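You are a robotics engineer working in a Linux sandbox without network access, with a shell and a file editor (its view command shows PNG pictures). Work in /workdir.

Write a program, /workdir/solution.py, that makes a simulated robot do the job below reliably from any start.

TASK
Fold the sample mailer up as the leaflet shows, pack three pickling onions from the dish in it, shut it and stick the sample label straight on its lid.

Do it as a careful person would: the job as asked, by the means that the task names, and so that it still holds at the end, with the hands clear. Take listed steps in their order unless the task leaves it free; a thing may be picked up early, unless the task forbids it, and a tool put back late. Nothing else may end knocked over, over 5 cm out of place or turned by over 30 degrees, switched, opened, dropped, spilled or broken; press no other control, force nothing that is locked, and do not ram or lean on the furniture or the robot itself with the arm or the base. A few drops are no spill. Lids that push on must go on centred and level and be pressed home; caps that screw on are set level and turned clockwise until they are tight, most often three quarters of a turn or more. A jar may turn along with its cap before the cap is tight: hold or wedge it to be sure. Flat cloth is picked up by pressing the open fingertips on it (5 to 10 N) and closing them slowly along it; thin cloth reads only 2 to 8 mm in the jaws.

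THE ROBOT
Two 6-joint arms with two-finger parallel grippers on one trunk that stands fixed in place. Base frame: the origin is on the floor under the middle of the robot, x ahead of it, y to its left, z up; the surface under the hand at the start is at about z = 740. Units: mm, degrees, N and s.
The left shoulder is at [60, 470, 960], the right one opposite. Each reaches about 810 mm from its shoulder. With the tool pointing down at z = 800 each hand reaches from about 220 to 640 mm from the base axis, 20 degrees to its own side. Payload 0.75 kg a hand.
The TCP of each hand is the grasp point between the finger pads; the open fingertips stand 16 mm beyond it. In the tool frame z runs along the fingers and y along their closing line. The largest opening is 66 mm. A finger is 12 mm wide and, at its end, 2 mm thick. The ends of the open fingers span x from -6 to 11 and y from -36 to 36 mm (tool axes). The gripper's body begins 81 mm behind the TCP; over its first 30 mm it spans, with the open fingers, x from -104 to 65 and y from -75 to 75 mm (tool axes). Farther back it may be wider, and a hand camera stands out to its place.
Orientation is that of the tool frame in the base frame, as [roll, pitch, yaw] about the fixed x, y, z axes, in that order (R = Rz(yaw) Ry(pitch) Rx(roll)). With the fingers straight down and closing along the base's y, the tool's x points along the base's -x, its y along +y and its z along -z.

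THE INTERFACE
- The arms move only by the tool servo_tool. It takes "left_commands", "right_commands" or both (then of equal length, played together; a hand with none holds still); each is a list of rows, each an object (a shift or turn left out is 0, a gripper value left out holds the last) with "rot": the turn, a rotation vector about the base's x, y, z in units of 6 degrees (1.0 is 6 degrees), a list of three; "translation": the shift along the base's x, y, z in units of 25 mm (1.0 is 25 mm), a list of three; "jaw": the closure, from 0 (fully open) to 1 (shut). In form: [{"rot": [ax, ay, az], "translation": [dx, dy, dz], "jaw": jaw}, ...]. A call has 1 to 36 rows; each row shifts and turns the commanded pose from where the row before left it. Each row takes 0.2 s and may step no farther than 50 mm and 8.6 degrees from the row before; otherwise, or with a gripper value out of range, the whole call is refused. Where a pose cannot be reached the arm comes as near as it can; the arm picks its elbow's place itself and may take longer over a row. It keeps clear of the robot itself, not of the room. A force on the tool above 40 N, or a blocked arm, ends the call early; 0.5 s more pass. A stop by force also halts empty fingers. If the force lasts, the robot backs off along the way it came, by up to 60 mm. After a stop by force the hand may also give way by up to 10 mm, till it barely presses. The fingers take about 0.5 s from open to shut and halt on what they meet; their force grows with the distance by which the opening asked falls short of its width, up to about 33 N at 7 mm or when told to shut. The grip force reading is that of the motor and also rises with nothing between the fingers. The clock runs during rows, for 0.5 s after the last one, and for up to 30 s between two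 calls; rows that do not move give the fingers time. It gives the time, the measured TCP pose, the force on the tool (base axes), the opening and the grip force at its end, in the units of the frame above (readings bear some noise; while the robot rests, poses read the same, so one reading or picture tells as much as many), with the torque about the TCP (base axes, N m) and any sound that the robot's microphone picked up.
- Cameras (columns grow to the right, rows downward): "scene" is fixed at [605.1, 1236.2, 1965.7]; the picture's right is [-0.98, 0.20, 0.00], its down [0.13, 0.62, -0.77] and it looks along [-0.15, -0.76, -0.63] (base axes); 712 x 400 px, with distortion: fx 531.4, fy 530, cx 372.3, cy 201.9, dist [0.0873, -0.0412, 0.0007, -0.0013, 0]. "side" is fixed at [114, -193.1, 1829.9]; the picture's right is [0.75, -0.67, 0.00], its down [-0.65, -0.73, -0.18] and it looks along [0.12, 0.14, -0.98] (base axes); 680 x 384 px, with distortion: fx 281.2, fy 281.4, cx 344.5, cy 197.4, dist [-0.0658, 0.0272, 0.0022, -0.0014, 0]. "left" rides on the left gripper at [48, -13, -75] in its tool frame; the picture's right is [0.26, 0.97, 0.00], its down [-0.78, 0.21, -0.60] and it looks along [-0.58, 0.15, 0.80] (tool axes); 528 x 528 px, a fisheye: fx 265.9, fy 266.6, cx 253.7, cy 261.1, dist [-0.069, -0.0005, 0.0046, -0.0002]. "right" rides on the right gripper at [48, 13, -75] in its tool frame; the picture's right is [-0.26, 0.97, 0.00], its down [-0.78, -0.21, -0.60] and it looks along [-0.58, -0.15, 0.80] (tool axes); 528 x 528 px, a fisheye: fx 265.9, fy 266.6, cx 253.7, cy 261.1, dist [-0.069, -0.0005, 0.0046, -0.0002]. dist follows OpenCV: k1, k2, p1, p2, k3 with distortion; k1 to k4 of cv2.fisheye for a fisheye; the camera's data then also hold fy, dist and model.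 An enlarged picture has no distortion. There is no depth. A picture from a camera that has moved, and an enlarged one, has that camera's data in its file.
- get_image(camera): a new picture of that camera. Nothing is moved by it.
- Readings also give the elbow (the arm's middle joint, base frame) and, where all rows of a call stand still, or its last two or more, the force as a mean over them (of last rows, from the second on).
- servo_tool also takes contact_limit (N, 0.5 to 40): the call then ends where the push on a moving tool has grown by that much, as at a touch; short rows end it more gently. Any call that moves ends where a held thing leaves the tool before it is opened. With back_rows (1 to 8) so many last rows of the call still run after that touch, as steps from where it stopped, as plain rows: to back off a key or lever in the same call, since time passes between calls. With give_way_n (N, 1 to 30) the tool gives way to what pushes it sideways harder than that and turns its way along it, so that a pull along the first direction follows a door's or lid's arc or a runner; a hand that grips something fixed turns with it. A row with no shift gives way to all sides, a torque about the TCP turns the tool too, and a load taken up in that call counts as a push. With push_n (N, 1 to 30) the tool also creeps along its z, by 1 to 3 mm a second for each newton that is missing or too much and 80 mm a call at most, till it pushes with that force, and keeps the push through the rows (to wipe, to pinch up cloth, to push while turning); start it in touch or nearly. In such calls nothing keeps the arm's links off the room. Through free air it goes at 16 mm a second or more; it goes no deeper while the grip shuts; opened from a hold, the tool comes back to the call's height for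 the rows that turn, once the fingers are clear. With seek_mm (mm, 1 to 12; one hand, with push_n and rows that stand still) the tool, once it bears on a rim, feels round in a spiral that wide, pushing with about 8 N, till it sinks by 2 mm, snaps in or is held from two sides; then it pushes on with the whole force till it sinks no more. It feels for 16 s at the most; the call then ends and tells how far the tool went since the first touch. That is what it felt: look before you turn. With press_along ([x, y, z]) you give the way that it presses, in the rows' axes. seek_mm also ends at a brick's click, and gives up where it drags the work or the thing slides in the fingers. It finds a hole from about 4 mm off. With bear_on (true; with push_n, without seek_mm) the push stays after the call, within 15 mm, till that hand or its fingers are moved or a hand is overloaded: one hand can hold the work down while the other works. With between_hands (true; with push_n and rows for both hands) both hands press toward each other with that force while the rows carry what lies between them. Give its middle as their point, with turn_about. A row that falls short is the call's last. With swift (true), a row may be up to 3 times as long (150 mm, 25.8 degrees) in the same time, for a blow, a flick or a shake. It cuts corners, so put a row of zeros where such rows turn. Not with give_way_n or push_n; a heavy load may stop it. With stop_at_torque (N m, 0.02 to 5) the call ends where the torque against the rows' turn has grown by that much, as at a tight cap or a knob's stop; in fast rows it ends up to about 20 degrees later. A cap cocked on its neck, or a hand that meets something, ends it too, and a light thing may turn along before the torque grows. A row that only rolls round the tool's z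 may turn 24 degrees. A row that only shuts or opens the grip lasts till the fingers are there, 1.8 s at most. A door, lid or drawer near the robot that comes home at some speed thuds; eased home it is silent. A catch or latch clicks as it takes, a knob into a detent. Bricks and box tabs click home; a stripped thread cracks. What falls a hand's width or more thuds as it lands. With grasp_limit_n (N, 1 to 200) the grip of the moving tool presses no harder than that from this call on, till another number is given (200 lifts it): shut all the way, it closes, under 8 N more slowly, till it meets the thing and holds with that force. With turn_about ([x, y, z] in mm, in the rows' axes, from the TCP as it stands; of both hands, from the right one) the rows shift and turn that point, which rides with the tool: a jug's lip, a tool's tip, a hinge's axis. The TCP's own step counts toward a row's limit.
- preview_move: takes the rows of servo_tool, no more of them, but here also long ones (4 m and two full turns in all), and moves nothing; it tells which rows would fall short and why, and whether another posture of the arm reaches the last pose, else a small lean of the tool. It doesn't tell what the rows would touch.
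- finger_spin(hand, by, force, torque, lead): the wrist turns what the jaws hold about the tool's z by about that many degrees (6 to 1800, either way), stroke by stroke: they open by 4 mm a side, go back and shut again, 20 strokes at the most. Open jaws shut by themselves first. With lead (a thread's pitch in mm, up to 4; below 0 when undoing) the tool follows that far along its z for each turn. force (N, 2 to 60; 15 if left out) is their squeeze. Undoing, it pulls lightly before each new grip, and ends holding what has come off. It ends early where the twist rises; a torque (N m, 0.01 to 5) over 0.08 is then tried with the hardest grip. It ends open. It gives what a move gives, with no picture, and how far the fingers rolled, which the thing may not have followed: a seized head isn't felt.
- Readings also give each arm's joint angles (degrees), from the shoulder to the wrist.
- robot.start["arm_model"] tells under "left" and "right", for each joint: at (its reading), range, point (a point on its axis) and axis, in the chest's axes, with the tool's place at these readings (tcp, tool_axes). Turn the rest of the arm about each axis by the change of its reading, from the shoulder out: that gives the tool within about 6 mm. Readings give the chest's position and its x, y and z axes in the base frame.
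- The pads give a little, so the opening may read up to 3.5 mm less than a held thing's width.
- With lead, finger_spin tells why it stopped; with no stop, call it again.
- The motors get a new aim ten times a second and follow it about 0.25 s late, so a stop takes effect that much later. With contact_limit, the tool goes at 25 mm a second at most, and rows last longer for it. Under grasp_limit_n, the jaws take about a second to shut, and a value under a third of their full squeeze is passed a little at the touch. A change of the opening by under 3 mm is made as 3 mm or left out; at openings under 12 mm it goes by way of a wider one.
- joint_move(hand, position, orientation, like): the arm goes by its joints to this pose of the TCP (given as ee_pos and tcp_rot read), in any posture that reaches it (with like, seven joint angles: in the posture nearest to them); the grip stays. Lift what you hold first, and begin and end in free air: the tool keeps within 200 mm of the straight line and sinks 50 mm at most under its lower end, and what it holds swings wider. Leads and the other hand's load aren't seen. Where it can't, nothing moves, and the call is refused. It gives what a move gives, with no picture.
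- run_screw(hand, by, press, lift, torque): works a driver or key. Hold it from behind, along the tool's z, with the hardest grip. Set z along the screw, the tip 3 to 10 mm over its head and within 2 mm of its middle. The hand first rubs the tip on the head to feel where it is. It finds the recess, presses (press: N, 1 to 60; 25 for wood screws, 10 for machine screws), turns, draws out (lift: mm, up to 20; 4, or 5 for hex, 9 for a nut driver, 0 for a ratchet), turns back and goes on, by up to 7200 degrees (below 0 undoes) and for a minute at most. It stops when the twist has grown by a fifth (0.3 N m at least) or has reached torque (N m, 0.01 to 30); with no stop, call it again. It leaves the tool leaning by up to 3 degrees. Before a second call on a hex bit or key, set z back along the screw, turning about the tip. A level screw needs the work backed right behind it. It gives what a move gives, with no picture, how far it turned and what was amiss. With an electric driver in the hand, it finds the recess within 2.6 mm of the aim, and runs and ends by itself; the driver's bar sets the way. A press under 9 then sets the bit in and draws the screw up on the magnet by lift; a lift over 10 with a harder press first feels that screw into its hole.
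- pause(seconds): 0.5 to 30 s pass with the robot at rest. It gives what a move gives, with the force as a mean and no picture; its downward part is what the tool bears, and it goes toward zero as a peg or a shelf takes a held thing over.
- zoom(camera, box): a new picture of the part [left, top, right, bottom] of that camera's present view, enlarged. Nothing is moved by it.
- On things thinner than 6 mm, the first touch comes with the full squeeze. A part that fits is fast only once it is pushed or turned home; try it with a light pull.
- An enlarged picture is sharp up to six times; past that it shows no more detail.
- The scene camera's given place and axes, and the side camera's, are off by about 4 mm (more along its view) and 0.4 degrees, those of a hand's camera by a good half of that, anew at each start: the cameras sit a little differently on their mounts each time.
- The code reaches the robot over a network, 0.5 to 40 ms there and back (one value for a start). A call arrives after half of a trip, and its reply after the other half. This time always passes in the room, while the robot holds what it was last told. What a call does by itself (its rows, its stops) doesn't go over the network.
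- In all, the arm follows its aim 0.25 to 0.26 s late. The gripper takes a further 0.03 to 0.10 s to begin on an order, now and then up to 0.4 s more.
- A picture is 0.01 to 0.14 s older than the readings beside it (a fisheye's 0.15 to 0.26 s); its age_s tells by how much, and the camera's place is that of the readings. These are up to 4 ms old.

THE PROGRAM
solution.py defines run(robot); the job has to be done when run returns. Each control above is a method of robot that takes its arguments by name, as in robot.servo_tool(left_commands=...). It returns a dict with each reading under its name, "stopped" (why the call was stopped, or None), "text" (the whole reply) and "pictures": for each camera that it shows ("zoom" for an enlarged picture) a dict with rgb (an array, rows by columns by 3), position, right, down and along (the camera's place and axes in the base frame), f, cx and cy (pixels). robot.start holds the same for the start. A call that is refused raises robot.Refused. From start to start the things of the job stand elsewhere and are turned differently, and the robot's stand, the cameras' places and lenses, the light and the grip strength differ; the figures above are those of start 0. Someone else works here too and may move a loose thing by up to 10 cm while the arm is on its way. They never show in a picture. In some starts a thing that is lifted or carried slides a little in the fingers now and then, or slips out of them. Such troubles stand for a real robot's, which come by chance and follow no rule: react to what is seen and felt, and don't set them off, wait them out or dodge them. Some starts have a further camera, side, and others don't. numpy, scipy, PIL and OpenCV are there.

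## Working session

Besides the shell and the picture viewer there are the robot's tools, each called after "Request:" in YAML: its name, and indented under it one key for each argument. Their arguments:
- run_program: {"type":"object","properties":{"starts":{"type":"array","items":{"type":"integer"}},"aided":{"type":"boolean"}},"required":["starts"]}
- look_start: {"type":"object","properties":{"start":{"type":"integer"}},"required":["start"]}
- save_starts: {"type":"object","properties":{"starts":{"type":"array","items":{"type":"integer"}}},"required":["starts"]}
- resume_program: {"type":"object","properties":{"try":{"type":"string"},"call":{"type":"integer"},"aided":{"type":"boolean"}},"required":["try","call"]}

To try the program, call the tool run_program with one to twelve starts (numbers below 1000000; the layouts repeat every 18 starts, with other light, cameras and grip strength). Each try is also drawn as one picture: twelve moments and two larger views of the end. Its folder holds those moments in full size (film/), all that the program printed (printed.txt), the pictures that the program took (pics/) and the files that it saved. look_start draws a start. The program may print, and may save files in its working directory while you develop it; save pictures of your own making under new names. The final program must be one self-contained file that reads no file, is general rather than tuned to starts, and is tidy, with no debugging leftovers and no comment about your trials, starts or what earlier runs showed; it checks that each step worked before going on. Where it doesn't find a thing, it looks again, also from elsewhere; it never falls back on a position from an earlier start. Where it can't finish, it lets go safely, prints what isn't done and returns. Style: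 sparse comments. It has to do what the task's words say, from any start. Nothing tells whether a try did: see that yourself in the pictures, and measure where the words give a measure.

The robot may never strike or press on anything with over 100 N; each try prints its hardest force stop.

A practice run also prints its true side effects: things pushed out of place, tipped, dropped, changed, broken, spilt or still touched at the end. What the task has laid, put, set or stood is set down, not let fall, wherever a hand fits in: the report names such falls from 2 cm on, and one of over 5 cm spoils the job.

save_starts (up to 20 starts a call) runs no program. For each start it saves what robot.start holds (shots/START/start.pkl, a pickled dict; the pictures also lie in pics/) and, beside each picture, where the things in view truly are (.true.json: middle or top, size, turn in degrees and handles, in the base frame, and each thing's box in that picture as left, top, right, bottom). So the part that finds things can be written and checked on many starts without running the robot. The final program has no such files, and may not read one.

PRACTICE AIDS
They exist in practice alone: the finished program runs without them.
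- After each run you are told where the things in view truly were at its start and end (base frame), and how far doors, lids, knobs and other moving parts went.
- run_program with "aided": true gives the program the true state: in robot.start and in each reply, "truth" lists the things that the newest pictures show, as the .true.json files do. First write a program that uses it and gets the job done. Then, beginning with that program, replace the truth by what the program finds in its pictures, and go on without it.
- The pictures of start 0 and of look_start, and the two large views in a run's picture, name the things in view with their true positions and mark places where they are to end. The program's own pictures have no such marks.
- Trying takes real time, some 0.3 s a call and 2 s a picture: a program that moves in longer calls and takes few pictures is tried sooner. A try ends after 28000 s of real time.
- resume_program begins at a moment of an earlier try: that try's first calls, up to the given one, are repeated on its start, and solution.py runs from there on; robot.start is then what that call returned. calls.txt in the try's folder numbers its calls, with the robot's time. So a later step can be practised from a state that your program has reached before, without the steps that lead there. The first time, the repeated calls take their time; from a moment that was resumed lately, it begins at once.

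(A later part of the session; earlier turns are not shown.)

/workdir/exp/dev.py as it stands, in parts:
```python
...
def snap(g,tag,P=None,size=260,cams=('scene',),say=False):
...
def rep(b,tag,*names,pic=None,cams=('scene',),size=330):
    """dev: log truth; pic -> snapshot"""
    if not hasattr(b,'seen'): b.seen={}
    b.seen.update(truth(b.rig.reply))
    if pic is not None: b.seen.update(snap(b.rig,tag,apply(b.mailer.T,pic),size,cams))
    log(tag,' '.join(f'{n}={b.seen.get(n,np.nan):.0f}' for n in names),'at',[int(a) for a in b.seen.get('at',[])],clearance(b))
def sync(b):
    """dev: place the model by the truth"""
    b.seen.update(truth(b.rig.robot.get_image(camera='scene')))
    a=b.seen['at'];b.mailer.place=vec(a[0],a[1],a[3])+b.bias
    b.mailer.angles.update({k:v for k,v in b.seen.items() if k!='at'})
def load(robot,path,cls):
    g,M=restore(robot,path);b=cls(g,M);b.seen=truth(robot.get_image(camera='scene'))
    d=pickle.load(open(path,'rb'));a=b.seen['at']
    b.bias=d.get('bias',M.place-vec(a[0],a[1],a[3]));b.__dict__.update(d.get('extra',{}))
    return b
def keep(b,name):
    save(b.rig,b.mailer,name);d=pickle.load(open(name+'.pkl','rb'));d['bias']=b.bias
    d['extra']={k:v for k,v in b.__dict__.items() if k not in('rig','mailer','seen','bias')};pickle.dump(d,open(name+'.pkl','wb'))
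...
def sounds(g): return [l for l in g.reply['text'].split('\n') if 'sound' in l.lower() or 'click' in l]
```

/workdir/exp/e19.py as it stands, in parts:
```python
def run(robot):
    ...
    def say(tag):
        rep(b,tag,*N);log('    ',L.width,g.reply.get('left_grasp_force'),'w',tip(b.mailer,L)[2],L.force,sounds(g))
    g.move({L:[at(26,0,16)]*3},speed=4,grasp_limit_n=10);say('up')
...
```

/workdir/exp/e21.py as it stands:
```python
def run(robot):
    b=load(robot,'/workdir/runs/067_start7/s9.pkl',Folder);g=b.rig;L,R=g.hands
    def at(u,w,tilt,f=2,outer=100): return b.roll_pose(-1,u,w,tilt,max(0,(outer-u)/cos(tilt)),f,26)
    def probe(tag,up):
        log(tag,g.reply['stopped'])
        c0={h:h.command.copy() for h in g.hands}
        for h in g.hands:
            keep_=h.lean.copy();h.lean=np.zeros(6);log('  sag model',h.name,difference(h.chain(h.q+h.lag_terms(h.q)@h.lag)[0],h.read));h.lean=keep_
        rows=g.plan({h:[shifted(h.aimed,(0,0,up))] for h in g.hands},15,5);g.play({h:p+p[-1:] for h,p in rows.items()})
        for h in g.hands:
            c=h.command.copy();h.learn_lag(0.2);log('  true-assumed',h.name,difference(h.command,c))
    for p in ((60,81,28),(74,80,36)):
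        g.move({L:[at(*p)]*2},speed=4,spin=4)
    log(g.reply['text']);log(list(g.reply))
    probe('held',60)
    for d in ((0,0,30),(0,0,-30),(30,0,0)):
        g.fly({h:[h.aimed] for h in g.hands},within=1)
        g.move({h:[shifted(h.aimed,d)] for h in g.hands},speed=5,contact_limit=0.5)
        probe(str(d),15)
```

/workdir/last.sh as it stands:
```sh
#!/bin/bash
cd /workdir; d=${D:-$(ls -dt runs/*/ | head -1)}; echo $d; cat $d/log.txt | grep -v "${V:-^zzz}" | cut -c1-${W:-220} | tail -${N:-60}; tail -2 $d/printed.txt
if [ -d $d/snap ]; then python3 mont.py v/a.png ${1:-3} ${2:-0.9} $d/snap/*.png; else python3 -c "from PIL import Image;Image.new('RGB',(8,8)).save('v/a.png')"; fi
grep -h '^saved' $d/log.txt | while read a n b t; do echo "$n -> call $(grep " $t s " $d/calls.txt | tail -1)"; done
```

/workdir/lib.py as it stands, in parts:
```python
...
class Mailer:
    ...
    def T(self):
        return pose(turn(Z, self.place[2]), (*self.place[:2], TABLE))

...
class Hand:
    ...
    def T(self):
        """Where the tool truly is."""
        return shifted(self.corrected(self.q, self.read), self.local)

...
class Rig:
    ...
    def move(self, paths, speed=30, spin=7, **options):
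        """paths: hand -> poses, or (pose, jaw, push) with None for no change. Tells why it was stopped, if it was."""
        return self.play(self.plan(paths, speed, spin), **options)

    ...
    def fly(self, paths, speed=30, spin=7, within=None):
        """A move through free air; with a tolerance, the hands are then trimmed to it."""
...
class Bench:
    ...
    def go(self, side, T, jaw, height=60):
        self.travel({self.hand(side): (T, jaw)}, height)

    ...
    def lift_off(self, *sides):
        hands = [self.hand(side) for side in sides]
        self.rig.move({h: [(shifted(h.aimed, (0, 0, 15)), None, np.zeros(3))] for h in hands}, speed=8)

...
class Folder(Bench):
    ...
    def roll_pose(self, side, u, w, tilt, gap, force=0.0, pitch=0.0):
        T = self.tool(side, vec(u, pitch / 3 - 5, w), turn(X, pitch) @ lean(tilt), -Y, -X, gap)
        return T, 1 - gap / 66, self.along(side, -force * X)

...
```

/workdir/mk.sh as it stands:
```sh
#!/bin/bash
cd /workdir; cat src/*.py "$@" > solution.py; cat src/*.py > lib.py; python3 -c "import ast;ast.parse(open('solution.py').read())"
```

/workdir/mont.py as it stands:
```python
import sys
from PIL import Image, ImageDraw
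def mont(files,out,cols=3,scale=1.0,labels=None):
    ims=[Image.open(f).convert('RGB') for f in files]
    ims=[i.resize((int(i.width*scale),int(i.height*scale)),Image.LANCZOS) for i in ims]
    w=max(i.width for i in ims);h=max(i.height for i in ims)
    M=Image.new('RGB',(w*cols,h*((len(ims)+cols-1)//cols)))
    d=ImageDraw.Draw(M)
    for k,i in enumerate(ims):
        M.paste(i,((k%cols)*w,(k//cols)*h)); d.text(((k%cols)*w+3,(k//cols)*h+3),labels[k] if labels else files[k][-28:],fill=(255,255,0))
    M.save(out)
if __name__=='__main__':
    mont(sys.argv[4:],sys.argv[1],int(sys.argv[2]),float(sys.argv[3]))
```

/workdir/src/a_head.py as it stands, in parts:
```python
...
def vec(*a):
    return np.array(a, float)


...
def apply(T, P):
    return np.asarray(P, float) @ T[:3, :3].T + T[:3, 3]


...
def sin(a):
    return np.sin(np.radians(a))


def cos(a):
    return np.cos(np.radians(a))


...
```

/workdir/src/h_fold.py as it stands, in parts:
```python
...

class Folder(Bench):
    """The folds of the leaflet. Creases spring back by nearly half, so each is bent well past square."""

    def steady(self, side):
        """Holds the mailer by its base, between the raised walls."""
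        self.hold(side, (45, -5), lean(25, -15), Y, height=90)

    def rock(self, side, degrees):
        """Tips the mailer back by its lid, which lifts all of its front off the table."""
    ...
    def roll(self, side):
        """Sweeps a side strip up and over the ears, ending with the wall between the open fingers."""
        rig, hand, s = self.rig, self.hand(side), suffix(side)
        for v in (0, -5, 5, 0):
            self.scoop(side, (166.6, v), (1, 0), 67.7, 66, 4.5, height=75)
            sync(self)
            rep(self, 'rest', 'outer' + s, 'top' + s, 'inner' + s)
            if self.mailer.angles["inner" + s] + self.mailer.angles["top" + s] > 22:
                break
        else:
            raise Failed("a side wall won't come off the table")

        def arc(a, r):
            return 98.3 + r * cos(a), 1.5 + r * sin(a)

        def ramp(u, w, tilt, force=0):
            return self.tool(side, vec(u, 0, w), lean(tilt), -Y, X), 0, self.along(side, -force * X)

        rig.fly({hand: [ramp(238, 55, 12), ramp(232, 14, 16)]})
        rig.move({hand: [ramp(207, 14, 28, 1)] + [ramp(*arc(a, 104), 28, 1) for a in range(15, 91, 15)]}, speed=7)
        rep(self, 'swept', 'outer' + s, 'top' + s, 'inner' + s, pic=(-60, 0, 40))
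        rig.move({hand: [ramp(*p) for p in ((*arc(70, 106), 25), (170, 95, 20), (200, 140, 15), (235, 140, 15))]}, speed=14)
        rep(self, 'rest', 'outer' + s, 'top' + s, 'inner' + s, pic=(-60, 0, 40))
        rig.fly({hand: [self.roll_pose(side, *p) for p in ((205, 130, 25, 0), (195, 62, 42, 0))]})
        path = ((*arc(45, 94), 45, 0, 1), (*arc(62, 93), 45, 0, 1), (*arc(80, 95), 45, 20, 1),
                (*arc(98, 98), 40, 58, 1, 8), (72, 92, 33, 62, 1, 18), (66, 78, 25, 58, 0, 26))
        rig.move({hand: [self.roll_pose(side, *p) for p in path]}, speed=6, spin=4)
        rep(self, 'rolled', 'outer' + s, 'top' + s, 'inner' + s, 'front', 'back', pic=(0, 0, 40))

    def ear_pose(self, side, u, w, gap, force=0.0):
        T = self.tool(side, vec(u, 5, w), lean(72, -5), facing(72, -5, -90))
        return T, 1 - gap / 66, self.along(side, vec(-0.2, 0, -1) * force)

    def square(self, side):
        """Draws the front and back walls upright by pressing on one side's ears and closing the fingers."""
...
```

```bash
cd /workdir && cat > exp/e20.py <<'E'

def run(robot):
    b=load(robot,'/workdir/runs/067_start7/s9.pkl',Folder);g=b.rig;L,R=g.hands
    N=('outerL','topL','innerL')
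    def at(u,w,tilt,f=2,outer=100): return b.roll_pose(-1,u,w,tilt,max(0,(outer-u)/cos(tilt)),f,26)
    def say(tag):
        rep(b,tag+' w %.0f g %.1f err %s'%(L.width,g.reply.get('left_grasp_force'),b.mailer.T[:3,:3].T@(L.T-L.aimed)[:3,3])+str(sounds(g)),*N)
    for p in ((60,81,28),(74,82,36),(90,81,52)):
        g.move({L:[at(*p)]*2},speed=4,spin=4);say(str(p))
    sync(b);keep(b,'s9b');snap(g,'p',apply(b.mailer.T,(-85,0,60)),100,('scene','side'))
    for p in ((88,78,50),(85,76,45),(82,74,40),(79,72,35),(76,69,30),(74,65,22),(73,60,15),(73,52,8)):
        g.move({L:[at(*p,outer=102)]*2},speed=4,spin=4);say(str(p))
    snap(g,'p',apply(b.mailer.T,(-85,0,60)),100,('scene',))
./mk.sh
E
sed -i '$d' exp/e20.py; ./mk.sh exp/dev.py exp/e20.py
```

```text
(no output)
```

Request:
resume_program:
  try: "067_start7"
  call: 315
  aided: true

```text
start 7: the program crashed; ended at 472 s after 14 calls; force stops 0; side effects: ship box left side is still touched; ship box left inner is still touched; ship box right front ear is still touched; ship box right dust is still touched; ship box right back ear is still touched; picture: runs/073_start7/film.png
truly, at the start (base frame, mm): sample mailer middle [338.0, -23.0, 741.0], turned -60.0 degrees; pickling onion middle [272.0, 278.0, 764.0], turned -90.0 degrees; sample mailer inside top [341.0, -21.0, 743.0], turned -60.0 degrees; pickling onion middle [348.0, 272.0, 765.0], turned -90.0 degrees; pickling onion middle [424.0, 277.0, 763.0], turned -90.0 degrees; sample label middle [338.0, -425.0, 815.0], turned -69.0 degrees; sample mailer front wall middle [261.0, -67.0, 741.0], turned to 0.0 degrees (shut 90.0, open 0.0); sample mailer right outer wall middle [403.0, -136.0, 741.0], turned to -0.0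 degrees (shut 90.0, open 0.0); sample mailer right front ear middle [322.0, -170.0, 741.0], turned to -0.0 degrees (shut 90.0, open 0.0); dish middle [348.0, 277.0, 749.0], turned -90.0 degrees; sample mailer right wall top middle [421.0, -167.0, 741.0], turned to 0.0 degrees (shut 90.0, open 0.0); sample mailer left back ear middle [353.0, 125.0, 741.0], turned to 0.0 degrees (shut 90.0, open 0.0); sample mailer left lid wing middle [435.0, 162.0, 741.0], turned to 0.0 degrees (shut 90.0, open 0.0); sample mailer back wall middle [415.0, 22.0, 741.0], turned to -0.0 degrees (shut 90.0, open 0.0); sample mailer right back ear middle [473.0, -83.0, 741.0], turned to 0.0 degrees (shut 90.0, open 0.0); sample mailer right inner wall middle [439.0, -198.0, 741.0], turned to 0.0 degrees (shut 90.0, open 0.0)
truly, at the end (base frame, mm): sample mailer middle [418.0, -34.0, 742.0], turned -85.0 degrees; pickling onion middle [272.0, 278.0, 764.0], turned -90.0 degrees; sample mailer inside top [422.0, -34.0, 743.0], turned -85.0 degrees; pickling onion middle [348.0, 272.0, 765.0], turned -90.0 degrees; pickling onion middle [424.0, 277.0, 763.0], turned -90.0 degrees; sample label middle [338.0, -425.0, 815.0], turned -69.0 degrees; sample mailer left wall top middle [410.0, 62.0, 810.0], turned to 12.7 degrees (shut 90.0, open 0.0); sample mailer left inner wall middle [412.0, 30.0, 813.0], turned to 76.9 degrees (shut 90.0, open 0.0); sample mailer left outer wall middle [410.0, 64.0, 774.0], turned to 90.4 degrees (shut 90.0, open 0.0); sample mailer right back ear middle [457.0, -129.0, 772.0], turned to 84.4 degrees (shut 90.0, open 0.0); sample mailer left front ear middle [380.0, 58.0, 772.0], turned to 90.0 degrees (shut 90.0, open 0.0); sample mailer left back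 ear middle [440.0, 63.0, 772.0], turned to 90.0 degrees (shut 90.0, open 0.0); sample mailer right front ear middle [395.0, -140.0, 772.0], turned to 69.4 degrees (shut 90.0, open 0.0); sample mailer left lid wing middle [464.0, 81.0, 862.0], turned to -2.9 degrees (shut 90.0, open 0.0); sample mailer right lid wing middle [477.0, -140.0, 862.0], turned to 10.6 degrees (shut 90.0, open 0.0); sample mailer right outer wall middle [429.0, -165.0, 742.0], turned to 0.6 degrees (shut 90.0, open 0.0)
truly, parts that move: sample mailer front wall turns from 90 (shut) to 0 (open) degrees: 0 at the start, 0 to 0 on the way, 0 at the end; sample mailer right outer wall turns from 90 (shut) to 0 (open) degrees: -0 at the start, -0 to 0.7 on the way, 0.6 at the end; sample mailer right front ear turns from 90 (shut) to 0 (open) degrees: -0 at the start, -0 to 69.4 on the way, 69.4 at the end; sample mailer right wall top turns from 90 (shut) to 0 (open) degrees: 0 at the start, 0 to 0 on the way, 0 at the end; sample mailer left back ear turns from 90 (shut) to 0 (open) degrees: 0 at the start, 0 to 90 on the way, 90 at the end; sample mailer left lid wing turns from 90 (shut) to 0 (open) degrees: 0 at the start, -2.9 to 0 on the way, -2.9 at the end; sample mailer back wall turns from 90 (shut) to 0 (open) degrees: -0 at the start, -0 to -0 on the way, -0 at the end; sample mailer right back ear turns from 90 (shut) to 0 (open) degrees: 0 at the start, 0 to 84.4 on the way, 84.4 at the end
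Traceback (most recent call last):
  File "solution.py", line 1143, in run
    g.move({L:[at(*p,outer=102)]*2},speed=4,spin=4);say(str(p))
    ~~~~~~^^^^^^^^^^^^^^^^^^^^^^^^^^^^^^^^^^^^^^^^^
  File "solution.py", line 676, in move
    return self.play(self.plan(paths, speed, spin), **options)
                     ~~~~~~~~~^^^^^^^^^^^^^^^^^^^^
  File "solution.py", line 653, in plan
    raise OutOfReach(f"the {hand.name} hand can't reach {np.round(target[:3, 3])} ({np.round(q[hand])})")
<run_path>.OutOfReach: the left hand can't reach [411.  64. 815.] ([  49.   31.  107. -121.   -2.  174.])
```

```bash
cd /workdir && W=150 ./last.sh 3 0.7
```

```text
runs/073_start7/
(60, 81, 28) w 46 g 1.9 err [ 0.1 -3.5 -1.1][] outerL=90 topL=11 innerL=78 at [413, -32, 742, -83, 0] 
STOP stopped in row 3 (left hand): the held thing left the tool; the comman
(74, 82, 36) w 31 g 2.0 err [ 2.2 -3.5 -1.1][] outerL=90 topL=11 innerL=68 at [415, -33, 742, -84, 0] 
STOP stopped in row 4 (left hand): the held thing left the tool; the comman
(90, 81, 52) w 15 g 0.6 err [ 0.8 -0.8 -1.7][] outerL=90 topL=10 innerL=56 at [418, -34, 741, -85, 0] 
saved s9b t 465.8
(88, 78, 50) w 22 g 0.6 err [ 1.8 -1.1  0.3][] outerL=90 topL=11 innerL=68 at [418, -34, 741, -85, 0] 
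(85, 76, 45) w 23 g 0.6 err [ 1.7 -0.5  2. ][] outerL=90 topL=12 innerL=72 at [418, -34, 741, -85, 0] 
(82, 74, 40) w 27 g 0.9 err [ 2.4 -0.2  4.2][] outerL=90 topL=12 innerL=72 at [418, -34, 741, -85, 0] 
(79, 72, 35) w 27 g 2.1 err [ 1.6 -0.7  3.1][] outerL=90 topL=13 innerL=77 at [418, -34, 742, -85, 0] 
    raise OutOfReach(f"the {hand.name} hand can't reach {np.round(target[:3, 3])} ({np.round(q[hand])})")
<run_path>.OutOfReach: the left hand can't reach [411.  64. 815.] ([  49.   31.  107. -121.   -2.  174.])
s9b -> call 323 465.8 s get_image
```

View /workdir/v/a.png

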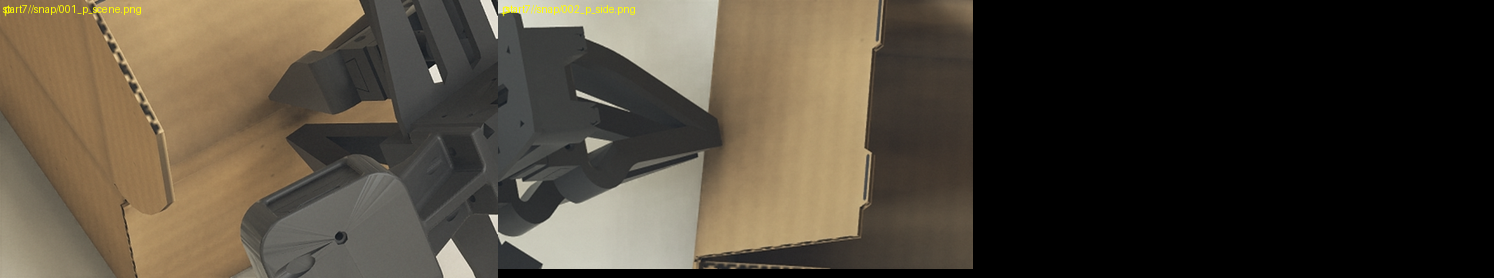

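```bash
cd /workdir; cat > exp/e20.py <<'E'

def run(robot):
    b=load(robot,'/workdir/runs/067_start7/s9.pkl',Folder);g=b.rig;L,R=g.hands
    N=('outerL','topL','innerL')
    def at(u,w,tilt,gap=58,f=0,pitch=0): return b.roll_pose(-1,u,w,tilt,gap,f,pitch)
    def arc(a,r): return 98.3+r*cos(a),1.5+r*sin(a)
    def say(tag):
        rep(b,tag+' w %.0f g %.1f err %s'%(L.width,g.reply.get('left_grasp_force'),b.mailer.T[:3,:3].T@(L.T-L.aimed)[:3,3])+str(sounds(g)),*N)
    g.move({L:[at(80,100,28,58,0,10),at(120,115,32),at(160,90,35)]},speed=8);g.fly({L:[at(*arc(42,78),35)]},within=1.5);sync(b);say('out');keep(b,'s9b')
    for p in ((*arc(60,78),35,58,1),(*arc(80,78),35,58,3),(95,79,35,58,4),(89,77,35,58,5),(84,74,33,58,5,5),(80,68,30,58,3,12),(78,60,22,45,1,20),(76,50,12,32,1,26),(78,40,6,24,0,26)):
        g.move({L:[at(*p)]*2},speed=4,spin=4);say(str(np.round(p[:3])))
    g.move({L:[at(86,32,0,13,0,26)]*3+[at(91,28,0,4,0,26)]*6},speed=4,grasp_limit_n=15);say('pinch')
    g.move({L:[(at(91,22,0,4,0,26)[0],None,-12*Z)]*2},speed=3);say('down')
    keep(b,'s10')
    g.move({L:[b.roll_pose(-1,70,34,0,42,0,26)]*3},speed=5,grasp_limit_n=200);say('open')
E
./mk.sh exp/dev.py exp/e20.py
```

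```text
(no output)
```

Request:
resume_program:
  try: "067_start7"
  call: 315
  aided: true

```text
start 7: the program ran to its end; ended at 487 s after 21 calls; force stops 1, the hardest at 46 N; side effects: ship box left roll is still touched; ship box right front ear is still touched; ship box right dust is still touched; ship box right back ear is still touched; ship box left inner is still touched; picture: runs/074_start7/film.png
truly, at the start (base frame, mm): sample mailer middle [338.0, -23.0, 741.0], turned -60.0 degrees; pickling onion middle [272.0, 278.0, 764.0], turned -90.0 degrees; sample mailer inside top [341.0, -21.0, 743.0], turned -60.0 degrees; pickling onion middle [348.0, 272.0, 765.0], turned -90.0 degrees; pickling onion middle [424.0, 277.0, 763.0], turned -90.0 degrees; sample label middle [338.0, -425.0, 815.0], turned -69.0 degrees; sample mailer front wall middle [261.0, -67.0, 741.0], turned to 0.0 degrees (shut 90.0, open 0.0); sample mailer right outer wall middle [403.0, -136.0, 741.0], turned to -0.0 degrees (shut 90.0, open 0.0); sample mailer right front ear middle [322.0, -170.0, 741.0], turned to -0.0 degrees (shut 90.0, open 0.0); dish middle [348.0, 277.0, 749.0], turned -90.0 degrees; sample mailer right wall top middle [421.0, -167.0, 741.0], turned to 0.0 degrees (shut 90.0, open 0.0); sample mailer left back ear middle [353.0, 125.0, 741.0], turned to 0.0 degrees (shut 90.0, open 0.0); sample mailer left lid wing middle [435.0, 162.0, 741.0], turned to 0.0 degrees (shut 90.0, open 0.0); sample mailer back wall middle [415.0, 22.0, 741.0], turned to -0.0 degrees (shut 90.0, open 0.0); sample mailer right back ear middle [473.0, -83.0, 741.0], turned to 0.0 degrees (shut 90.0, open 0.0); sample mailer right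 inner wall middle [439.0, -198.0, 741.0], turned to 0.0 degrees (shut 90.0, open 0.0)
truly, at the end (base frame, mm): sample mailer middle [419.0, -36.0, 741.0], turned -85.0 degrees; pickling onion middle [272.0, 278.0, 764.0], turned -90.0 degrees; sample mailer inside top [423.0, -36.0, 743.0], turned -85.0 degrees; pickling onion middle [348.0, 272.0, 765.0], turned -90.0 degrees; pickling onion middle [424.0, 277.0, 763.0], turned -90.0 degrees; sample label middle [338.0, -425.0, 815.0], turned -69.0 degrees; sample mailer left wall top middle [409.0, 79.0, 808.0], turned to 0.1 degrees (shut 90.0, open 0.0); sample mailer left outer wall middle [410.0, 70.0, 773.0], turned to 75.5 degrees (shut 90.0, open 0.0); sample mailer left front ear middle [380.0, 57.0, 772.0], turned to 88.8 degrees (shut 90.0, open 0.0); sample mailer left inner wall middle [410.0, 63.0, 838.0], turned to 45.9 degrees (shut 90.0, open 0.0); sample mailer left back ear middle [441.0, 62.0, 772.0], turned to 89.0 degrees (shut 90.0, open 0.0); sample mailer right back ear middle [457.0, -130.0, 772.0], turned to 86.0 degrees (shut 90.0, open 0.0); sample mailer right front ear middle [396.0, -140.0, 772.0], turned to 74.5 degrees (shut 90.0, open 0.0); sample mailer right lid wing middle [477.0, -142.0, 862.0], turned to 12.3 degrees (shut 90.0, open 0.0); sample mailer right outer wall middle [430.0, -166.0, 742.0], turned to 0.3 degrees (shut 90.0, open 0.0); sample mailer left lid wing middle [464.0, 79.0, 862.0], turned to -1.3 degrees (shut 90.0, open 0.0)
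truly, parts that move: sample mailer front wall turns from 90 (shut) to 0 (open) degrees: 0 at the start, 0 to 92.4 on the way, 92.4 at the end; sample mailer right outer wall turns from 90 (shut) to 0 (open) degrees: -0 at the start, -0 to 0.3 on the way, 0.3 at the end; sample mailer right front ear turns from 90 (shut) to 0 (open) degrees: -0 at the start, -0 to 74.7 on the way, 74.5 at the end; sample mailer right wall top turns from 90 (shut) to 0 (open) degrees: 0 at the start, 0 to 0 on the way, 0 at the end; sample mailer left back ear turns from 90 (shut) to 0 (open) degrees: 0 at the start, 0 to 89.3 on the way, 89 at the end; sample mailer left lid wing turns from 90 (shut) to 0 (open) degrees: 0 at the start, -3.8 to 0 on the way, -1.3 at the end; sample mailer back wall turns from 90 (shut) to 0 (open) degrees: -0 at the start, -0 to 92.3 on the way, 92.3 at the end; sample mailer right back ear turns from 90 (shut) to 0 (open) degrees: 0 at the start, 0 to 86.5 on the way, 86 at the end
```

```bash
cd /workdir && W=150 ./last.sh 3 0.7
```

```text
runs/074_start7/
out w 58 g 0.0 err [-0.6  1.5  0.9][] outerL=25 topL=5 innerL=43 at [413, -31, 741, -83, 0] r:rail-wingR 6
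saved s9b t 467.8
[137.  69.  35.] w 58 g 0.0 err [ 1.8 -3.8  1.6][] outerL=29 topL=5 innerL=43 at [413, -31, 741, -83, 0] r:rail-wingR 6
[112.  78.  35.] w 58 g 0.0 err [ 3.3 -2.9  3.5][] outerL=35 topL=6 innerL=49 at [413, -31, 741, -83, 0] r:rail-wingR 6
[95 79 35] w 58 g 2.5 err [-2.   2.4  7.4][] outerL=46 topL=5 innerL=49 at [415, -33, 741, -84, 0] r:rail-wingR 6
[89 77 35] w 58 g 1.7 err [-4.1  6.6 10.5][] outerL=48 topL=4 innerL=49 at [417, -35, 741, -85, 0] r:rail-wingR 6
[84 74 33] w 58 g 0.0 err [ 3.   4.5 21.5][] outerL=60 topL=5 innerL=49 at [418, -35, 741, -85, 0] r:rail-wingR 6
[80 68 30] w 57 g 0.0 err [ 9.7  1.3 31.4][] outerL=69 topL=2 innerL=48 at [418, -35, 741, -85, 0] r:rail-wingR 6
[78 60 22] w 46 g 0.1 err [ 4.5 -0.3  4.2][] outerL=64 topL=-1 innerL=42 at [418, -35, 741, -85, 0] l:rail-innerL 12 r:rail-wingR 6
[76 50 12] w 32 g 1.0 err [ 0.1 -1.1  1.2][] outerL=72 topL=-2 innerL=43 at [418, -35, 741, -85, 0] l:rail-innerL 4 r:rail-wingR 6
[78 40  6] w 26 g 4.8 err [ 1.6 -1.1  7.8][] outerL=79 topL=-7 innerL=41 at [418, -35, 741, -85, 0] l:rail-innerL 1 r:rail-wingR 6
pinch w 25 g 15.7 err [ 7.5 -0.6 17.9][] outerL=84 topL=-7 innerL=43 at [418, -35, 741, -85, 0] l:rail-innerL 1 r:rail-wingR 6
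STOP stopped in row 4 (left hand): the force on the tool passed its limit a
down w 25 g 15.9 err [-0.1  0.   0.3][] outerL=84 topL=-7 innerL=43 at [418, -35, 741, -85, 0] l:rail-innerL 1 r:rail-wingR 6
saved s10 t 485.9
open w 43 g 5.0 err [5.9 0.1 9.2][] outerL=76 topL=0 innerL=46 at [419, -36, 741, -85, 0] l:rail-innerL 1 r:rail-wingR 7
s9b -> call 324 467.8 s get_image
s10 -> call 335 485.9 s servo_tool
```

```bash
cd /workdir && cat > exp/e20.py <<'E'

def run(robot):
    b=load(robot,'/workdir/runs/074_start7/s9b.pkl',Folder);g=b.rig;L,R=g.hands
    N=('outerL','topL','innerL')
    def at(u,w,tilt,gap=58,f=0,pitch=0): return b.roll_pose(-1,u,w,tilt,gap,f,pitch)
    def arc(a,r): return 98.3+r*cos(a),1.5+r*sin(a)
    def say(tag):
        rep(b,tag+' w %.0f g %.1f err %s'%(L.width,g.reply.get('left_grasp_force'),b.mailer.T[:3,:3].T@(L.T-L.aimed)[:3,3])+str(sounds(g)),*N)
    g.fly({L:[at(160,130,30,0),at(215,130,30,0),at(215,50,45,0),at(*arc(20,92),48,0)]},within=1.5);say('out')
    for p in ((*arc(30,80),48,0,1),(*arc(45,78),45,0,1),(*arc(60,78),42,0,1),(*arc(80,78),38,30,2),(95,79,35,58,4),(89,77,35,58,5),(84,74,33,58,5,5),(80,68,30,58,3,12),(78,60,22,45,1,20),(76,50,12,32,1,26),(78,40,6,24,0,26)):
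        g.move({L:[at(*p)]*2},speed=4,spin=4);say(str(np.round(p[:3])))
    g.move({L:[at(86,32,0,13,0,26)]*3+[at(91,28,0,4,0,26)]*6},speed=4,grasp_limit_n=15);say('pinch')
    g.move({L:[(at(91,22,0,4,0,26)[0],None,-12*Z)]*2},speed=3);say('down')
    keep(b,'s10')
    g.move({L:[b.roll_pose(-1,70,34,0,42,0,26)]*3},speed=5,grasp_limit_n=200);say('open')
E
./mk.sh exp/dev.py exp/e20.py
```

```text
(no output)
```

Request:
resume_program:
  try: "074_start7"
  call: 324
  aided: true

```text
start 7: the program ran to its end; ended at 501 s after 22 calls; force stops 1, the hardest at 42 N; side effects: ship box right front ear is still touched; ship box left front ear is still touched; ship box right dust is still touched; ship box left side is still touched; picture: runs/075_start7/film.png
truly, at the start (base frame, mm): sample mailer middle [338.0, -23.0, 741.0], turned -60.0 degrees; pickling onion middle [272.0, 278.0, 764.0], turned -90.0 degrees; sample mailer inside top [341.0, -21.0, 743.0], turned -60.0 degrees; pickling onion middle [348.0, 272.0, 765.0], turned -90.0 degrees; pickling onion middle [424.0, 277.0, 763.0], turned -90.0 degrees; sample label middle [338.0, -425.0, 815.0], turned -69.0 degrees; sample mailer front wall middle [261.0, -67.0, 741.0], turned to 0.0 degrees (shut 90.0, open 0.0); sample mailer right outer wall middle [403.0, -136.0, 741.0], turned to -0.0 degrees (shut 90.0, open 0.0); sample mailer right front ear middle [322.0, -170.0, 741.0], turned to -0.0 degrees (shut 90.0, open 0.0); dish middle [348.0, 277.0, 749.0], turned -90.0 degrees; sample mailer right wall top middle [421.0, -167.0, 741.0], turned to 0.0 degrees (shut 90.0, open 0.0); sample mailer left back ear middle [353.0, 125.0, 741.0], turned to 0.0 degrees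 (shut 90.0, open 0.0); sample mailer left lid wing middle [435.0, 162.0, 741.0], turned to 0.0 degrees (shut 90.0, open 0.0); sample mailer back wall middle [415.0, 22.0, 741.0], turned to -0.0 degrees (shut 90.0, open 0.0); sample mailer right back ear middle [473.0, -83.0, 741.0], turned to 0.0 degrees (shut 90.0, open 0.0); sample mailer right inner wall middle [439.0, -198.0, 741.0], turned to 0.0 degrees (shut 90.0, open 0.0)
truly, at the end (base frame, mm): sample mailer middle [428.0, -61.0, 782.0], turned -83.0 degrees; pickling onion middle [272.0, 278.0, 764.0], turned -90.0 degrees; sample mailer inside top [432.0, -61.0, 783.0], turned -83.0 degrees; pickling onion middle [352.0, 258.0, 761.0], turned -91.0 degrees; pickling onion middle [424.0, 277.0, 763.0], turned -90.0 degrees; sample label middle [338.0, -425.0, 815.0], turned -69.0 degrees; sample mailer left inner wall middle [411.0, 72.0, 747.0], turned to 63.0 degrees (shut 90.0, open 0.0); sample mailer left outer wall middle [416.0, 34.0, 790.0], turned to -104.8 degrees (shut 90.0, open 0.0); sample mailer left wall top middle [415.0, 40.0, 755.0], turned to 8.1 degrees (shut 90.0, open 0.0); sample mailer right front ear middle [408.0, -165.0, 771.0], turned to 85.8 degrees (shut 90.0, open 0.0); sample mailer right back ear middle [492.0, -167.0, 771.0], turned to 58.5 degrees (shut 90.0, open 0.0); sample mailer right outer wall middle [443.0, -182.0, 741.0], turned to 24.5 degrees (shut 90.0, open 0.0); sample mailer back wall middle [499.0, -64.0, 809.0], turned to 64.1 degrees (shut 90.0, open 0.0); sample mailer front wall middle [372.0, -81.0, 811.0], turned to 87.8 degrees (shut 90.0, open 0.0); sample mailer right wall top middle [447.0, -218.0, 742.0], turned to 0.3 degrees (shut 90.0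, open 0.0); sample mailer left back ear middle [467.0, 25.0, 860.0], turned to 65.9 degrees (shut 90.0, open 0.0)
truly, parts that move: sample mailer front wall turns from 90 (shut) to 0 (open) degrees: 0 at the start, 0 to 92.4 on the way, 87.8 at the end; sample mailer right outer wall turns from 90 (shut) to 0 (open) degrees: -0 at the start, -0 to 42.1 on the way, 24.5 at the end; sample mailer right front ear turns from 90 (shut) to 0 (open) degrees: -0 at the start, -0 to 85.8 on the way, 85.8 at the end; sample mailer right wall top turns from 90 (shut) to 0 (open) degrees: 0 at the start, 0 to 0.4 on the way, 0.3 at the end; sample mailer left back ear turns from 90 (shut) to 0 (open) degrees: 0 at the start, 0 to 88.8 on the way, 65.9 at the end; sample mailer left lid wing turns from 90 (shut) to 0 (open) degrees: 0 at the start, -2.5 to 0 on the way, -2.5 at the end; sample mailer back wall turns from 90 (shut) to 0 (open) degrees: -0 at the start, -0 to 92.3 on the way, 64.1 at the end; sample mailer right back ear turns from 90 (shut) to 0 (open) degrees: 0 at the start, 0 to 77.2 on the way, 58.5 at the end
```

```bash
cd /workdir && W=110 ./last.sh 3 0.7
```

```text
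runs/075_start7/
out w 2 g 33.0 err [2.5 1.7 6. ][] outerL=-77 topL=14 innerL=81 at [409, -4, 779, -84, 23] r:cam-topR 1
[168.  41.  48.] w 2 g 32.9 err [-2.4  2.7 -0.3][] outerL=-87 topL=14 innerL=90 at [410, -5, 783, -84, 25] r:c
[153.  57.  45.] w 2 g 32.6 err [-4.6  2.6 -4. ][] outerL=-96 topL=15 innerL=97 at [410, -8, 789, -83, 29] r:c
[137.  69.  42.] w 2 g 32.4 err [-3.8  2.8 -3.3][] outerL=-107 topL=15 innerL=106 at [411, -12, 796, -83, 34] 
[112.  78.  38.] w 30 g 0.0 err [-2.1  3.  -3.9][] outerL=-105 topL=15 innerL=96 at [412, -14, 799, -83, 36] r
[95 79 35] w 58 g 0.0 err [ 0.9  2.  -0.7][] outerL=-128 topL=12 innerL=88 at [412, -16, 802, -83, 38] r:wrist
[89 77 35] w 58 g 0.0 err [ 3.3  0.3 -1.7][] outerL=-138 topL=12 innerL=89 at [411, -16, 803, -83, 38] r:wrist
[84 74 33] w 58 g 0.5 err [ 3.6 -4.7 -2.3][] outerL=-140 topL=10 innerL=79 at [409, -18, 809, -80, 42] r:wrist
[80 68 30] w 58 g 0.1 err [ 0.2 -0.7 -2.4][] outerL=-139 topL=9 innerL=73 at [411, -18, 808, -81, 42] r:wrist-
[78 60 22] w 44 g 0.0 err [-7.6 11.3 -2.1][] outerL=-139 topL=10 innerL=88 at [419, -24, 803, -85, 39] r:wrist
STOP stopped in row 5 (left hand): the held thing left the tool; the comman
[76 50 12] w 30 g 0.0 err [-21.   29.5   3.7][] outerL=-131 topL=13 innerL=99 at [430, -32, 797, -89, 34] r:wr
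[78 40  6] w 29 g 30.5 err [-28.6  36.    6.5][] outerL=-120 topL=12 innerL=100 at [435, -36, 792, -89, 31] r:
pinch w 29 g 16.0 err [-33.7  38.    1.3][] outerL=-106 topL=12 innerL=100 at [437, -40, 781, -89, 24] r:wrist
STOP stopped in row 4 (left hand): the force on the tool passed its limit a
down w 29 g 16.7 err [ 0.3 -0.2  0. ][] outerL=-102 topL=12 innerL=101 at [436, -40, 776, -88, 21] l:cam-front
saved s10 t 497.5
open w 41 g 0.0 err [-16.1  19.1  -2.8][] outerL=-105 topL=8 innerL=63 at [428, -61, 782, -83, 24] r:cam-inner
s10 -> call 345 497.5 s servo_tool
```

```bash
cd /workdir && cat exp/e16.py; python3 - <<'E'
p='src/h_fold.py';s=open(p).read()
a=s.index("        rig.fly({hand: [self.roll_pose(side, *p) for p in ((205, 130");b=s.index("    def ear_pose")
s=s[:a]+'''        rig.fly({hand: [self.roll_pose(side, *p) for p in ((225, 130, 25, 0), (210, 50, 45, 0), (*arc(20, 98), 48, 0))]})
        path = ((*arc(30, 80), 48, 0, 1), (*arc(45, 79), 46, 0, 1), (*arc(60, 79), 43, 0, 1), (*arc(66, 79), 41, 15, 1),
                (*arc(71, 79), 39, 30, 1), (*arc(76, 79), 37, 45, 1))
        rig.move({hand: [self.roll_pose(side, *p) for p in path]}, speed=6, spin=4)
        rep(self, 'rolled', 'outer' + s, 'top' + s, 'inner' + s, 'front', 'back', pic=(-70, 0, 40), size=200)

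'''+s[b:]
s=s.replace('''        def arc(a, r):
            return 98.3 + r * cos(a), 1.5 + r * sin(a)

''','').replace('''class Folder(Bench):''','''def arc(a, r):
    """A point at that angle and distance from a side wall's foot."""
    return 98.3 + r * cos(a), 1.5 + r * sin(a)


class Folder(Bench):''')
open(p,'w').write(s)
E
cat > exp/e20.py <<'E'

def run(robot):
    b=load(robot,'/workdir/runs/047_start7/s7.pkl',Folder);g=b.rig;L,R=g.hands;L.local[2]=0;b.bias=vec(2,0,0);sync(b)
    N=('outerL','topL','innerL')
    def at(u,w,tilt,gap=58,f=0,pitch=0): return b.roll_pose(-1,u,w,tilt,gap,f,pitch)
    def say(tag):
        rep(b,tag+' w %.0f g %.1f err %s'%(L.width,g.reply.get('left_grasp_force'),b.mailer.T[:3,:3].T@(L.T-L.aimed)[:3,3])+str(sounds(g)),*N)
    b.roll(-1);b.lift_off(1);keep(b,'s8')
    b.go(1,b.ear_pose(1,150,100,66)[0],0,120);sync(b)
    b.square(1);say('square');sync(b);keep(b,'s9')
    for p in ((*arc(83,79),35,56,2),(95,79,35,58,4),(89,77,35,58,5),(84,74,33,58,5,5),(80,68,30,58,3,12),(78,60,22,45,1,20),(76,50,12,32,1,26),(78,40,6,24,0,26)):
        g.move({L:[at(*p)]*2},speed=4,spin=4);say(str(np.round(p[:3])))
    g.move({L:[at(86,32,0,13,0,26)]*3+[at(91,28,0,4,0,26)]*6},speed=4,grasp_limit_n=15);say('pinch')
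    g.move({L:[(at(91,22,0,4,0,26)[0],None,-12*Z)]*2},speed=3);say('down')
    keep(b,'s10')
    g.move({L:[b.roll_pose(-1,70,34,0,42,0,26)]*3},speed=5,grasp_limit_n=200);say('open')
E
./mk.sh exp/dev.py exp/e20.py
```

```text
def trial(b,side,hinge,length,limit,arm,tilt,steps,inward=0.0,v=0):
    g,hand=b.rig,b.hand(side);out=X;back=lean(tilt)
    def at(r,a,rise=0.0): return b.tool(side,vec(hinge,v,0.3+rise)+r*(out*cos(a)+Z*sin(a)),back,-Y,out)
    def push(a): return b.along(side,-arm*(out*cos(a)+Z*sin(a)))
    b.go(side,at(length+5,0,22),0,22)
    b.touch({hand:at(length+5,0)},4)
    g.move({hand:[(at(length,0),None,push(0)-4*Z)]},speed=3)
    g.move({hand:[(hand.aimed,1)]*5},grasp_limit_n=limit)
    s=[]
    def note():
        p=apply(inv(b.mailer.T)@hand.T,vec(2,np.sign(hand.T[:3,1]@b.along(side,X))*(hand.width/2+.5),16));t=truth(g.reply)
        s.append(f"{np.hypot(side*p[0]-hinge,p[2])-length:.1f},{p[2]:.1f},w{hand.width:.0f},g{g.reply[hand.name+'_grasp_force']:.0f}")
    note()
    for A in steps:
        g.move({hand:[(at(length-inward*a/18,a),None,push(a)) for a in A]},speed=3);note()
    g.wait(2);t=truth(g.robot.get_image(camera='scene'));ok=hand.width>40
    log('T',limit,arm,tilt,inward,'OK' if ok else 'lost',' | '.join(s),int(t.get('innerL',-99)),np.array(t.get('at',[0]))[[0,1,3]].astype(int) if 'at' in t else '')
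    g.move({hand:[(at(length+6,20),0,np.zeros(3)),at(length+14,20)]},speed=4,grasp_limit_n=200)
def run(robot):
    b=load(robot,'/workdir/runs/047_start7/s7.pkl',Folder);g=b.rig;L,R=g.hands;L.local[2]=0;b.bias=vec(2,0,0);sync(b)
    b.go(-1,b.tool(-1,vec(220,0,75),lean(8)),0,75)
    fine=[[2],[4],[6],[9],[13],[18]];fast=[[6,12,18]]
    for k in range(3): trial(b,-1,166.6,67.7,4.5,3.8,8,fine)
    for lim,arm,tilt,inw in ((4.5,3.8,8,0),(3,3.8,8,0),(7,3.8,8,0),(4.5,3.8,8,4),(4.5,3.8,15,0),(4.5,3.8,3,0),(7,6,8,0)):
        for k in range(4): trial(b,-1,166.6,67.7,lim,arm,tilt,fast,inw,v=(k-1.5)*4)
        sync(b)
```

Request:
resume_program:
  try: "047_start7"
  call: 254
  aided: true

```text
start 7: the program ran to its end; ended at 481 s after 76 calls; force stops 0; side effects: ship box left inner is still touched; ship box right front ear is still touched; ship box right back ear is still touched; picture: runs/076_start7/film.png
truly, at the start (base frame, mm): sample mailer middle [338.0, -23.0, 741.0], turned -60.0 degrees; pickling onion middle [272.0, 278.0, 764.0], turned -90.0 degrees; sample mailer inside top [341.0, -21.0, 743.0], turned -60.0 degrees; pickling onion middle [348.0, 272.0, 765.0], turned -90.0 degrees; pickling onion middle [424.0, 277.0, 763.0], turned -90.0 degrees; sample label middle [338.0, -425.0, 815.0], turned -69.0 degrees; sample mailer front wall middle [261.0, -67.0, 741.0], turned to 0.0 degrees (shut 90.0, open 0.0); sample mailer right outer wall middle [403.0, -136.0, 741.0], turned to -0.0 degrees (shut 90.0, open 0.0); sample mailer right front ear middle [322.0, -170.0, 741.0], turned to -0.0 degrees (shut 90.0, open 0.0); dish middle [348.0, 277.0, 749.0], turned -90.0 degrees; sample mailer right wall top middle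 [421.0, -167.0, 741.0], turned to 0.0 degrees (shut 90.0, open 0.0); sample mailer left back ear middle [353.0, 125.0, 741.0], turned to 0.0 degrees (shut 90.0, open 0.0); sample mailer left lid wing middle [435.0, 162.0, 741.0], turned to 0.0 degrees (shut 90.0, open 0.0); sample mailer back wall middle [415.0, 22.0, 741.0], turned to -0.0 degrees (shut 90.0, open 0.0); sample mailer right back ear middle [473.0, -83.0, 741.0], turned to 0.0 degrees (shut 90.0, open 0.0); sample mailer right inner wall middle [439.0, -198.0, 741.0], turned to 0.0 degrees (shut 90.0, open 0.0)
truly, at the end (base frame, mm): sample mailer middle [422.0, -72.0, 742.0], turned -80.0 degrees; pickling onion middle [272.0, 278.0, 764.0], turned -90.0 degrees; sample mailer inside top [426.0, -71.0, 743.0], turned -80.0 degrees; pickling onion middle [350.0, 256.0, 761.0], turned -105.0 degrees; pickling onion middle [424.0, 277.0, 763.0], turned -90.0 degrees; sample label middle [338.0, -425.0, 815.0], turned -69.0 degrees; sample mailer left inner wall middle [408.0, 6.0, 784.0], turned to 112.1 degrees (shut 90.0, open 0.0); sample mailer left outer wall middle [404.0, 25.0, 775.0], turned to 89.7 degrees (shut 90.0, open 0.0); sample mailer left wall top middle [405.0, 23.0, 810.0], turned to 40.1 degrees (shut 90.0, open 0.0); sample mailer left front ear middle [375.0, 16.0, 772.0], turned to 89.5 degrees (shut 90.0, open 0.0); sample mailer left back ear middle [435.0, 27.0, 772.0], turned to 89.5 degrees (shut 90.0, open 0.0); sample mailer right back ear middle [470.0, -163.0, 772.0], turned to 81.4 degrees (shut 90.0, open 0.0); sample mailer right front ear middle [410.0, -177.0, 772.0], turned to 76.1 degrees (shut 90.0, open 0.0); sample mailer right lid wing middle [491.0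, -172.0, 862.0], turned to 10.6 degrees (shut 90.0, open 0.0); sample mailer right outer wall middle [446.0, -201.0, 742.0], turned to 0.3 degrees (shut 90.0, open 0.0); sample mailer left lid wing middle [457.0, 47.0, 862.0], turned to -2.7 degrees (shut 90.0, open 0.0)
truly, parts that move: sample mailer front wall turns from 90 (shut) to 0 (open) degrees: 0 at the start, 0 to 92.5 on the way, 92.5 at the end; sample mailer right outer wall turns from 90 (shut) to 0 (open) degrees: -0 at the start, -0 to 1.5 on the way, 0.3 at the end; sample mailer right front ear turns from 90 (shut) to 0 (open) degrees: -0 at the start, -0 to 78.6 on the way, 76.1 at the end; sample mailer right wall top turns from 90 (shut) to 0 (open) degrees: 0 at the start, 0 to 0.4 on the way, 0.3 at the end; sample mailer left back ear turns from 90 (shut) to 0 (open) degrees: 0 at the start, 0 to 90.2 on the way, 89.5 at the end; sample mailer left lid wing turns from 90 (shut) to 0 (open) degrees: 0 at the start, -3.1 to 0 on the way, -2.7 at the end; sample mailer back wall turns from 90 (shut) to 0 (open) degrees: -0 at the start, -0 to 92.4 on the way, 91.4 at the end; sample mailer right back ear turns from 90 (shut) to 0 (open) degrees: 0 at the start, 0 to 82.3 on the way, 81.4 at the end
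```

```bash
cd /workdir && V=touch W=110 ./last.sh 3 0.7
```

```text
runs/076_start7/
    edge err [-3.4  1.3 -0.4] w 65.9 g 1.2 [412, -28, 741, -82, 0] 
    seat err [-0.1 -3.2 -0.3] w 57.7 g 3.5 [412, -29, 741, -82, 0] 
    top 53 True err [-4.4 -2.  -4. ] w 53.6 g 2.9 [412, -29, 741, -82, 0] innerL=13 topL=13
    top err [-0.1 -2.3 -0.1] w 30.7 g 1.1 [413, -29, 741, -82, 0] innerL=70 topL=12
rest outerL=0 topL=6 innerL=32 at [413, -29, 741, -82, 0] 
swept outerL=59 topL=15 innerL=58 at [413, -29, 741, -82, 0] 
rest outerL=59 topL=7 innerL=32 at [413, -29, 741, -82, 0] 
rolled outerL=67 topL=12 innerL=49 front=71 back=67 at [413, -29, 741, -82, 0] 
saved s8 t 428.1
   ears {'right front': (32.0, 65.8), 'right back': (37.0, 67.6), 'left back': (37.0, 70.6), 'left front': (32
   ears {'right back': (32.0, 77.3), 'right front': (32.0, 72.8)}
square w 46 g 0.0 err [ 1.7 -2.2 -3.8][] outerL=38 topL=8 innerL=36 at [423, -72, 741, -80, 0] r:rail-wingR 7
saved s9 t 460.4
[108.  80.  35.] w 56 g 0.0 err [ 3.2 -2.   0.4][] outerL=76 topL=13 innerL=49 at [423, -72, 741, -80, 0] r:ra
[95 79 35] w 56 g 0.1 err [ 4.2 -2.2  2.3][] outerL=85 topL=13 innerL=49 at [423, -72, 741, -80, 0] r:rail-win
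[89 77 35] w 59 g 0.1 err [ 4.4 -2.3  2.1][] outerL=90 topL=14 innerL=50 at [423, -72, 741, -80, 0] r:rail-win
[84 74 33] w 59 g 0.2 err [ 4.1 -3.5  1.7][] outerL=90 topL=20 innerL=65 at [423, -72, 741, -80, 0] r:rail-win
[80 68 30] w 60 g 1.2 err [ 5.2 -5.2  3.5][] outerL=90 topL=23 innerL=76 at [423, -72, 741, -80, 0] r:rail-win
[78 60 22] w 45 g 1.0 err [ 6.4 -6.   5. ][] outerL=88 topL=24 innerL=92 at [423, -72, 741, -80, 0] r:rail-win
[76 50 12] w 32 g 0.3 err [ 4.9 -5.9  3.5][] outerL=87 topL=22 innerL=114 at [423, -72, 741, -80, 0] r:rail-wi
STOP stopped in row 4 (left hand): the held thing left the tool; the comman
[78 40  6] w 24 g 0.8 err [ 3.9 -4.4  0.8][] outerL=90 topL=18 innerL=135 at [423, -72, 741, -80, 0] l:lump-tu
pinch w 16 g 12.0 err [ 4.8 -4.1  8. ][] outerL=90 topL=35 innerL=131 at [423, -72, 741, -80, 0] l:lump-tuck 1
down w 9 g 12.3 err [ 0.8 -3.5 -5.6][] outerL=90 topL=57 innerL=123 at [423, -72, 741, -80, 0] l:lump-lid 9 r:
saved s10 t 479.8
open w 42 g 0.3 err [ 1.5 -2.   1.9][] outerL=90 topL=40 innerL=112 at [422, -72, 742, -80, 0] l:lump-tuck 10 
s8 -> call 285 428.1 s servo_tool
s9 -> call 318 460.4 s get_image
s10 -> call 329 479.8 s servo_tool
```

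```bash
cd /workdir; cat > exp/e20.py <<'E'

def run(robot):
    b=load(robot,'/workdir/runs/076_start7/s9.pkl',Folder);g=b.rig;L,R=g.hands;sync(b)
    N=('outerL','topL','innerL')
    def at(u,w,tilt,gap=58,f=0,pitch=0): return b.roll_pose(-1,u,w,tilt,gap,f,pitch)
    def say(tag):
        rep(b,tag+' w %.0f g %.1f err %s'%(L.width,g.reply.get('left_grasp_force'),b.mailer.T[:3,:3].T@(L.T-L.aimed)[:3,3])+str(sounds(g)),*N)
    g.fly({L:[at(195,60,38,30),at(*arc(28,88),38,30)]},within=1.5);say('out')
    for p in ((*arc(40,73),38,30,1),(*arc(60,72),38,45,1),(*arc(80,72),35,58,2),(97,73,35,58,4),(93,72,35,58,6),(90,70,33,58,7,5),(86,66,30,58,4,12),(80,60,22,45,1,20),(76,50,12,32,1,26),(78,40,6,24,0,26)):
        g.move({L:[at(*p)]*2},speed=4,spin=4);say(str(np.round(p[:3])))
    g.move({L:[at(86,32,0,13,0,26)]*3+[at(91,28,0,4,0,26)]*6},speed=4,grasp_limit_n=15);say('pinch')
    g.move({L:[(at(91,22,0,4,0,26)[0],None,-12*Z)]*2},speed=3);say('down')
    keep(b,'s10')
    g.move({L:[b.roll_pose(-1,70,34,0,42,0,26)]*3},speed=5,grasp_limit_n=200);say('open')
E
./mk.sh exp/dev.py exp/e20.py
```

```text
(no output)
```

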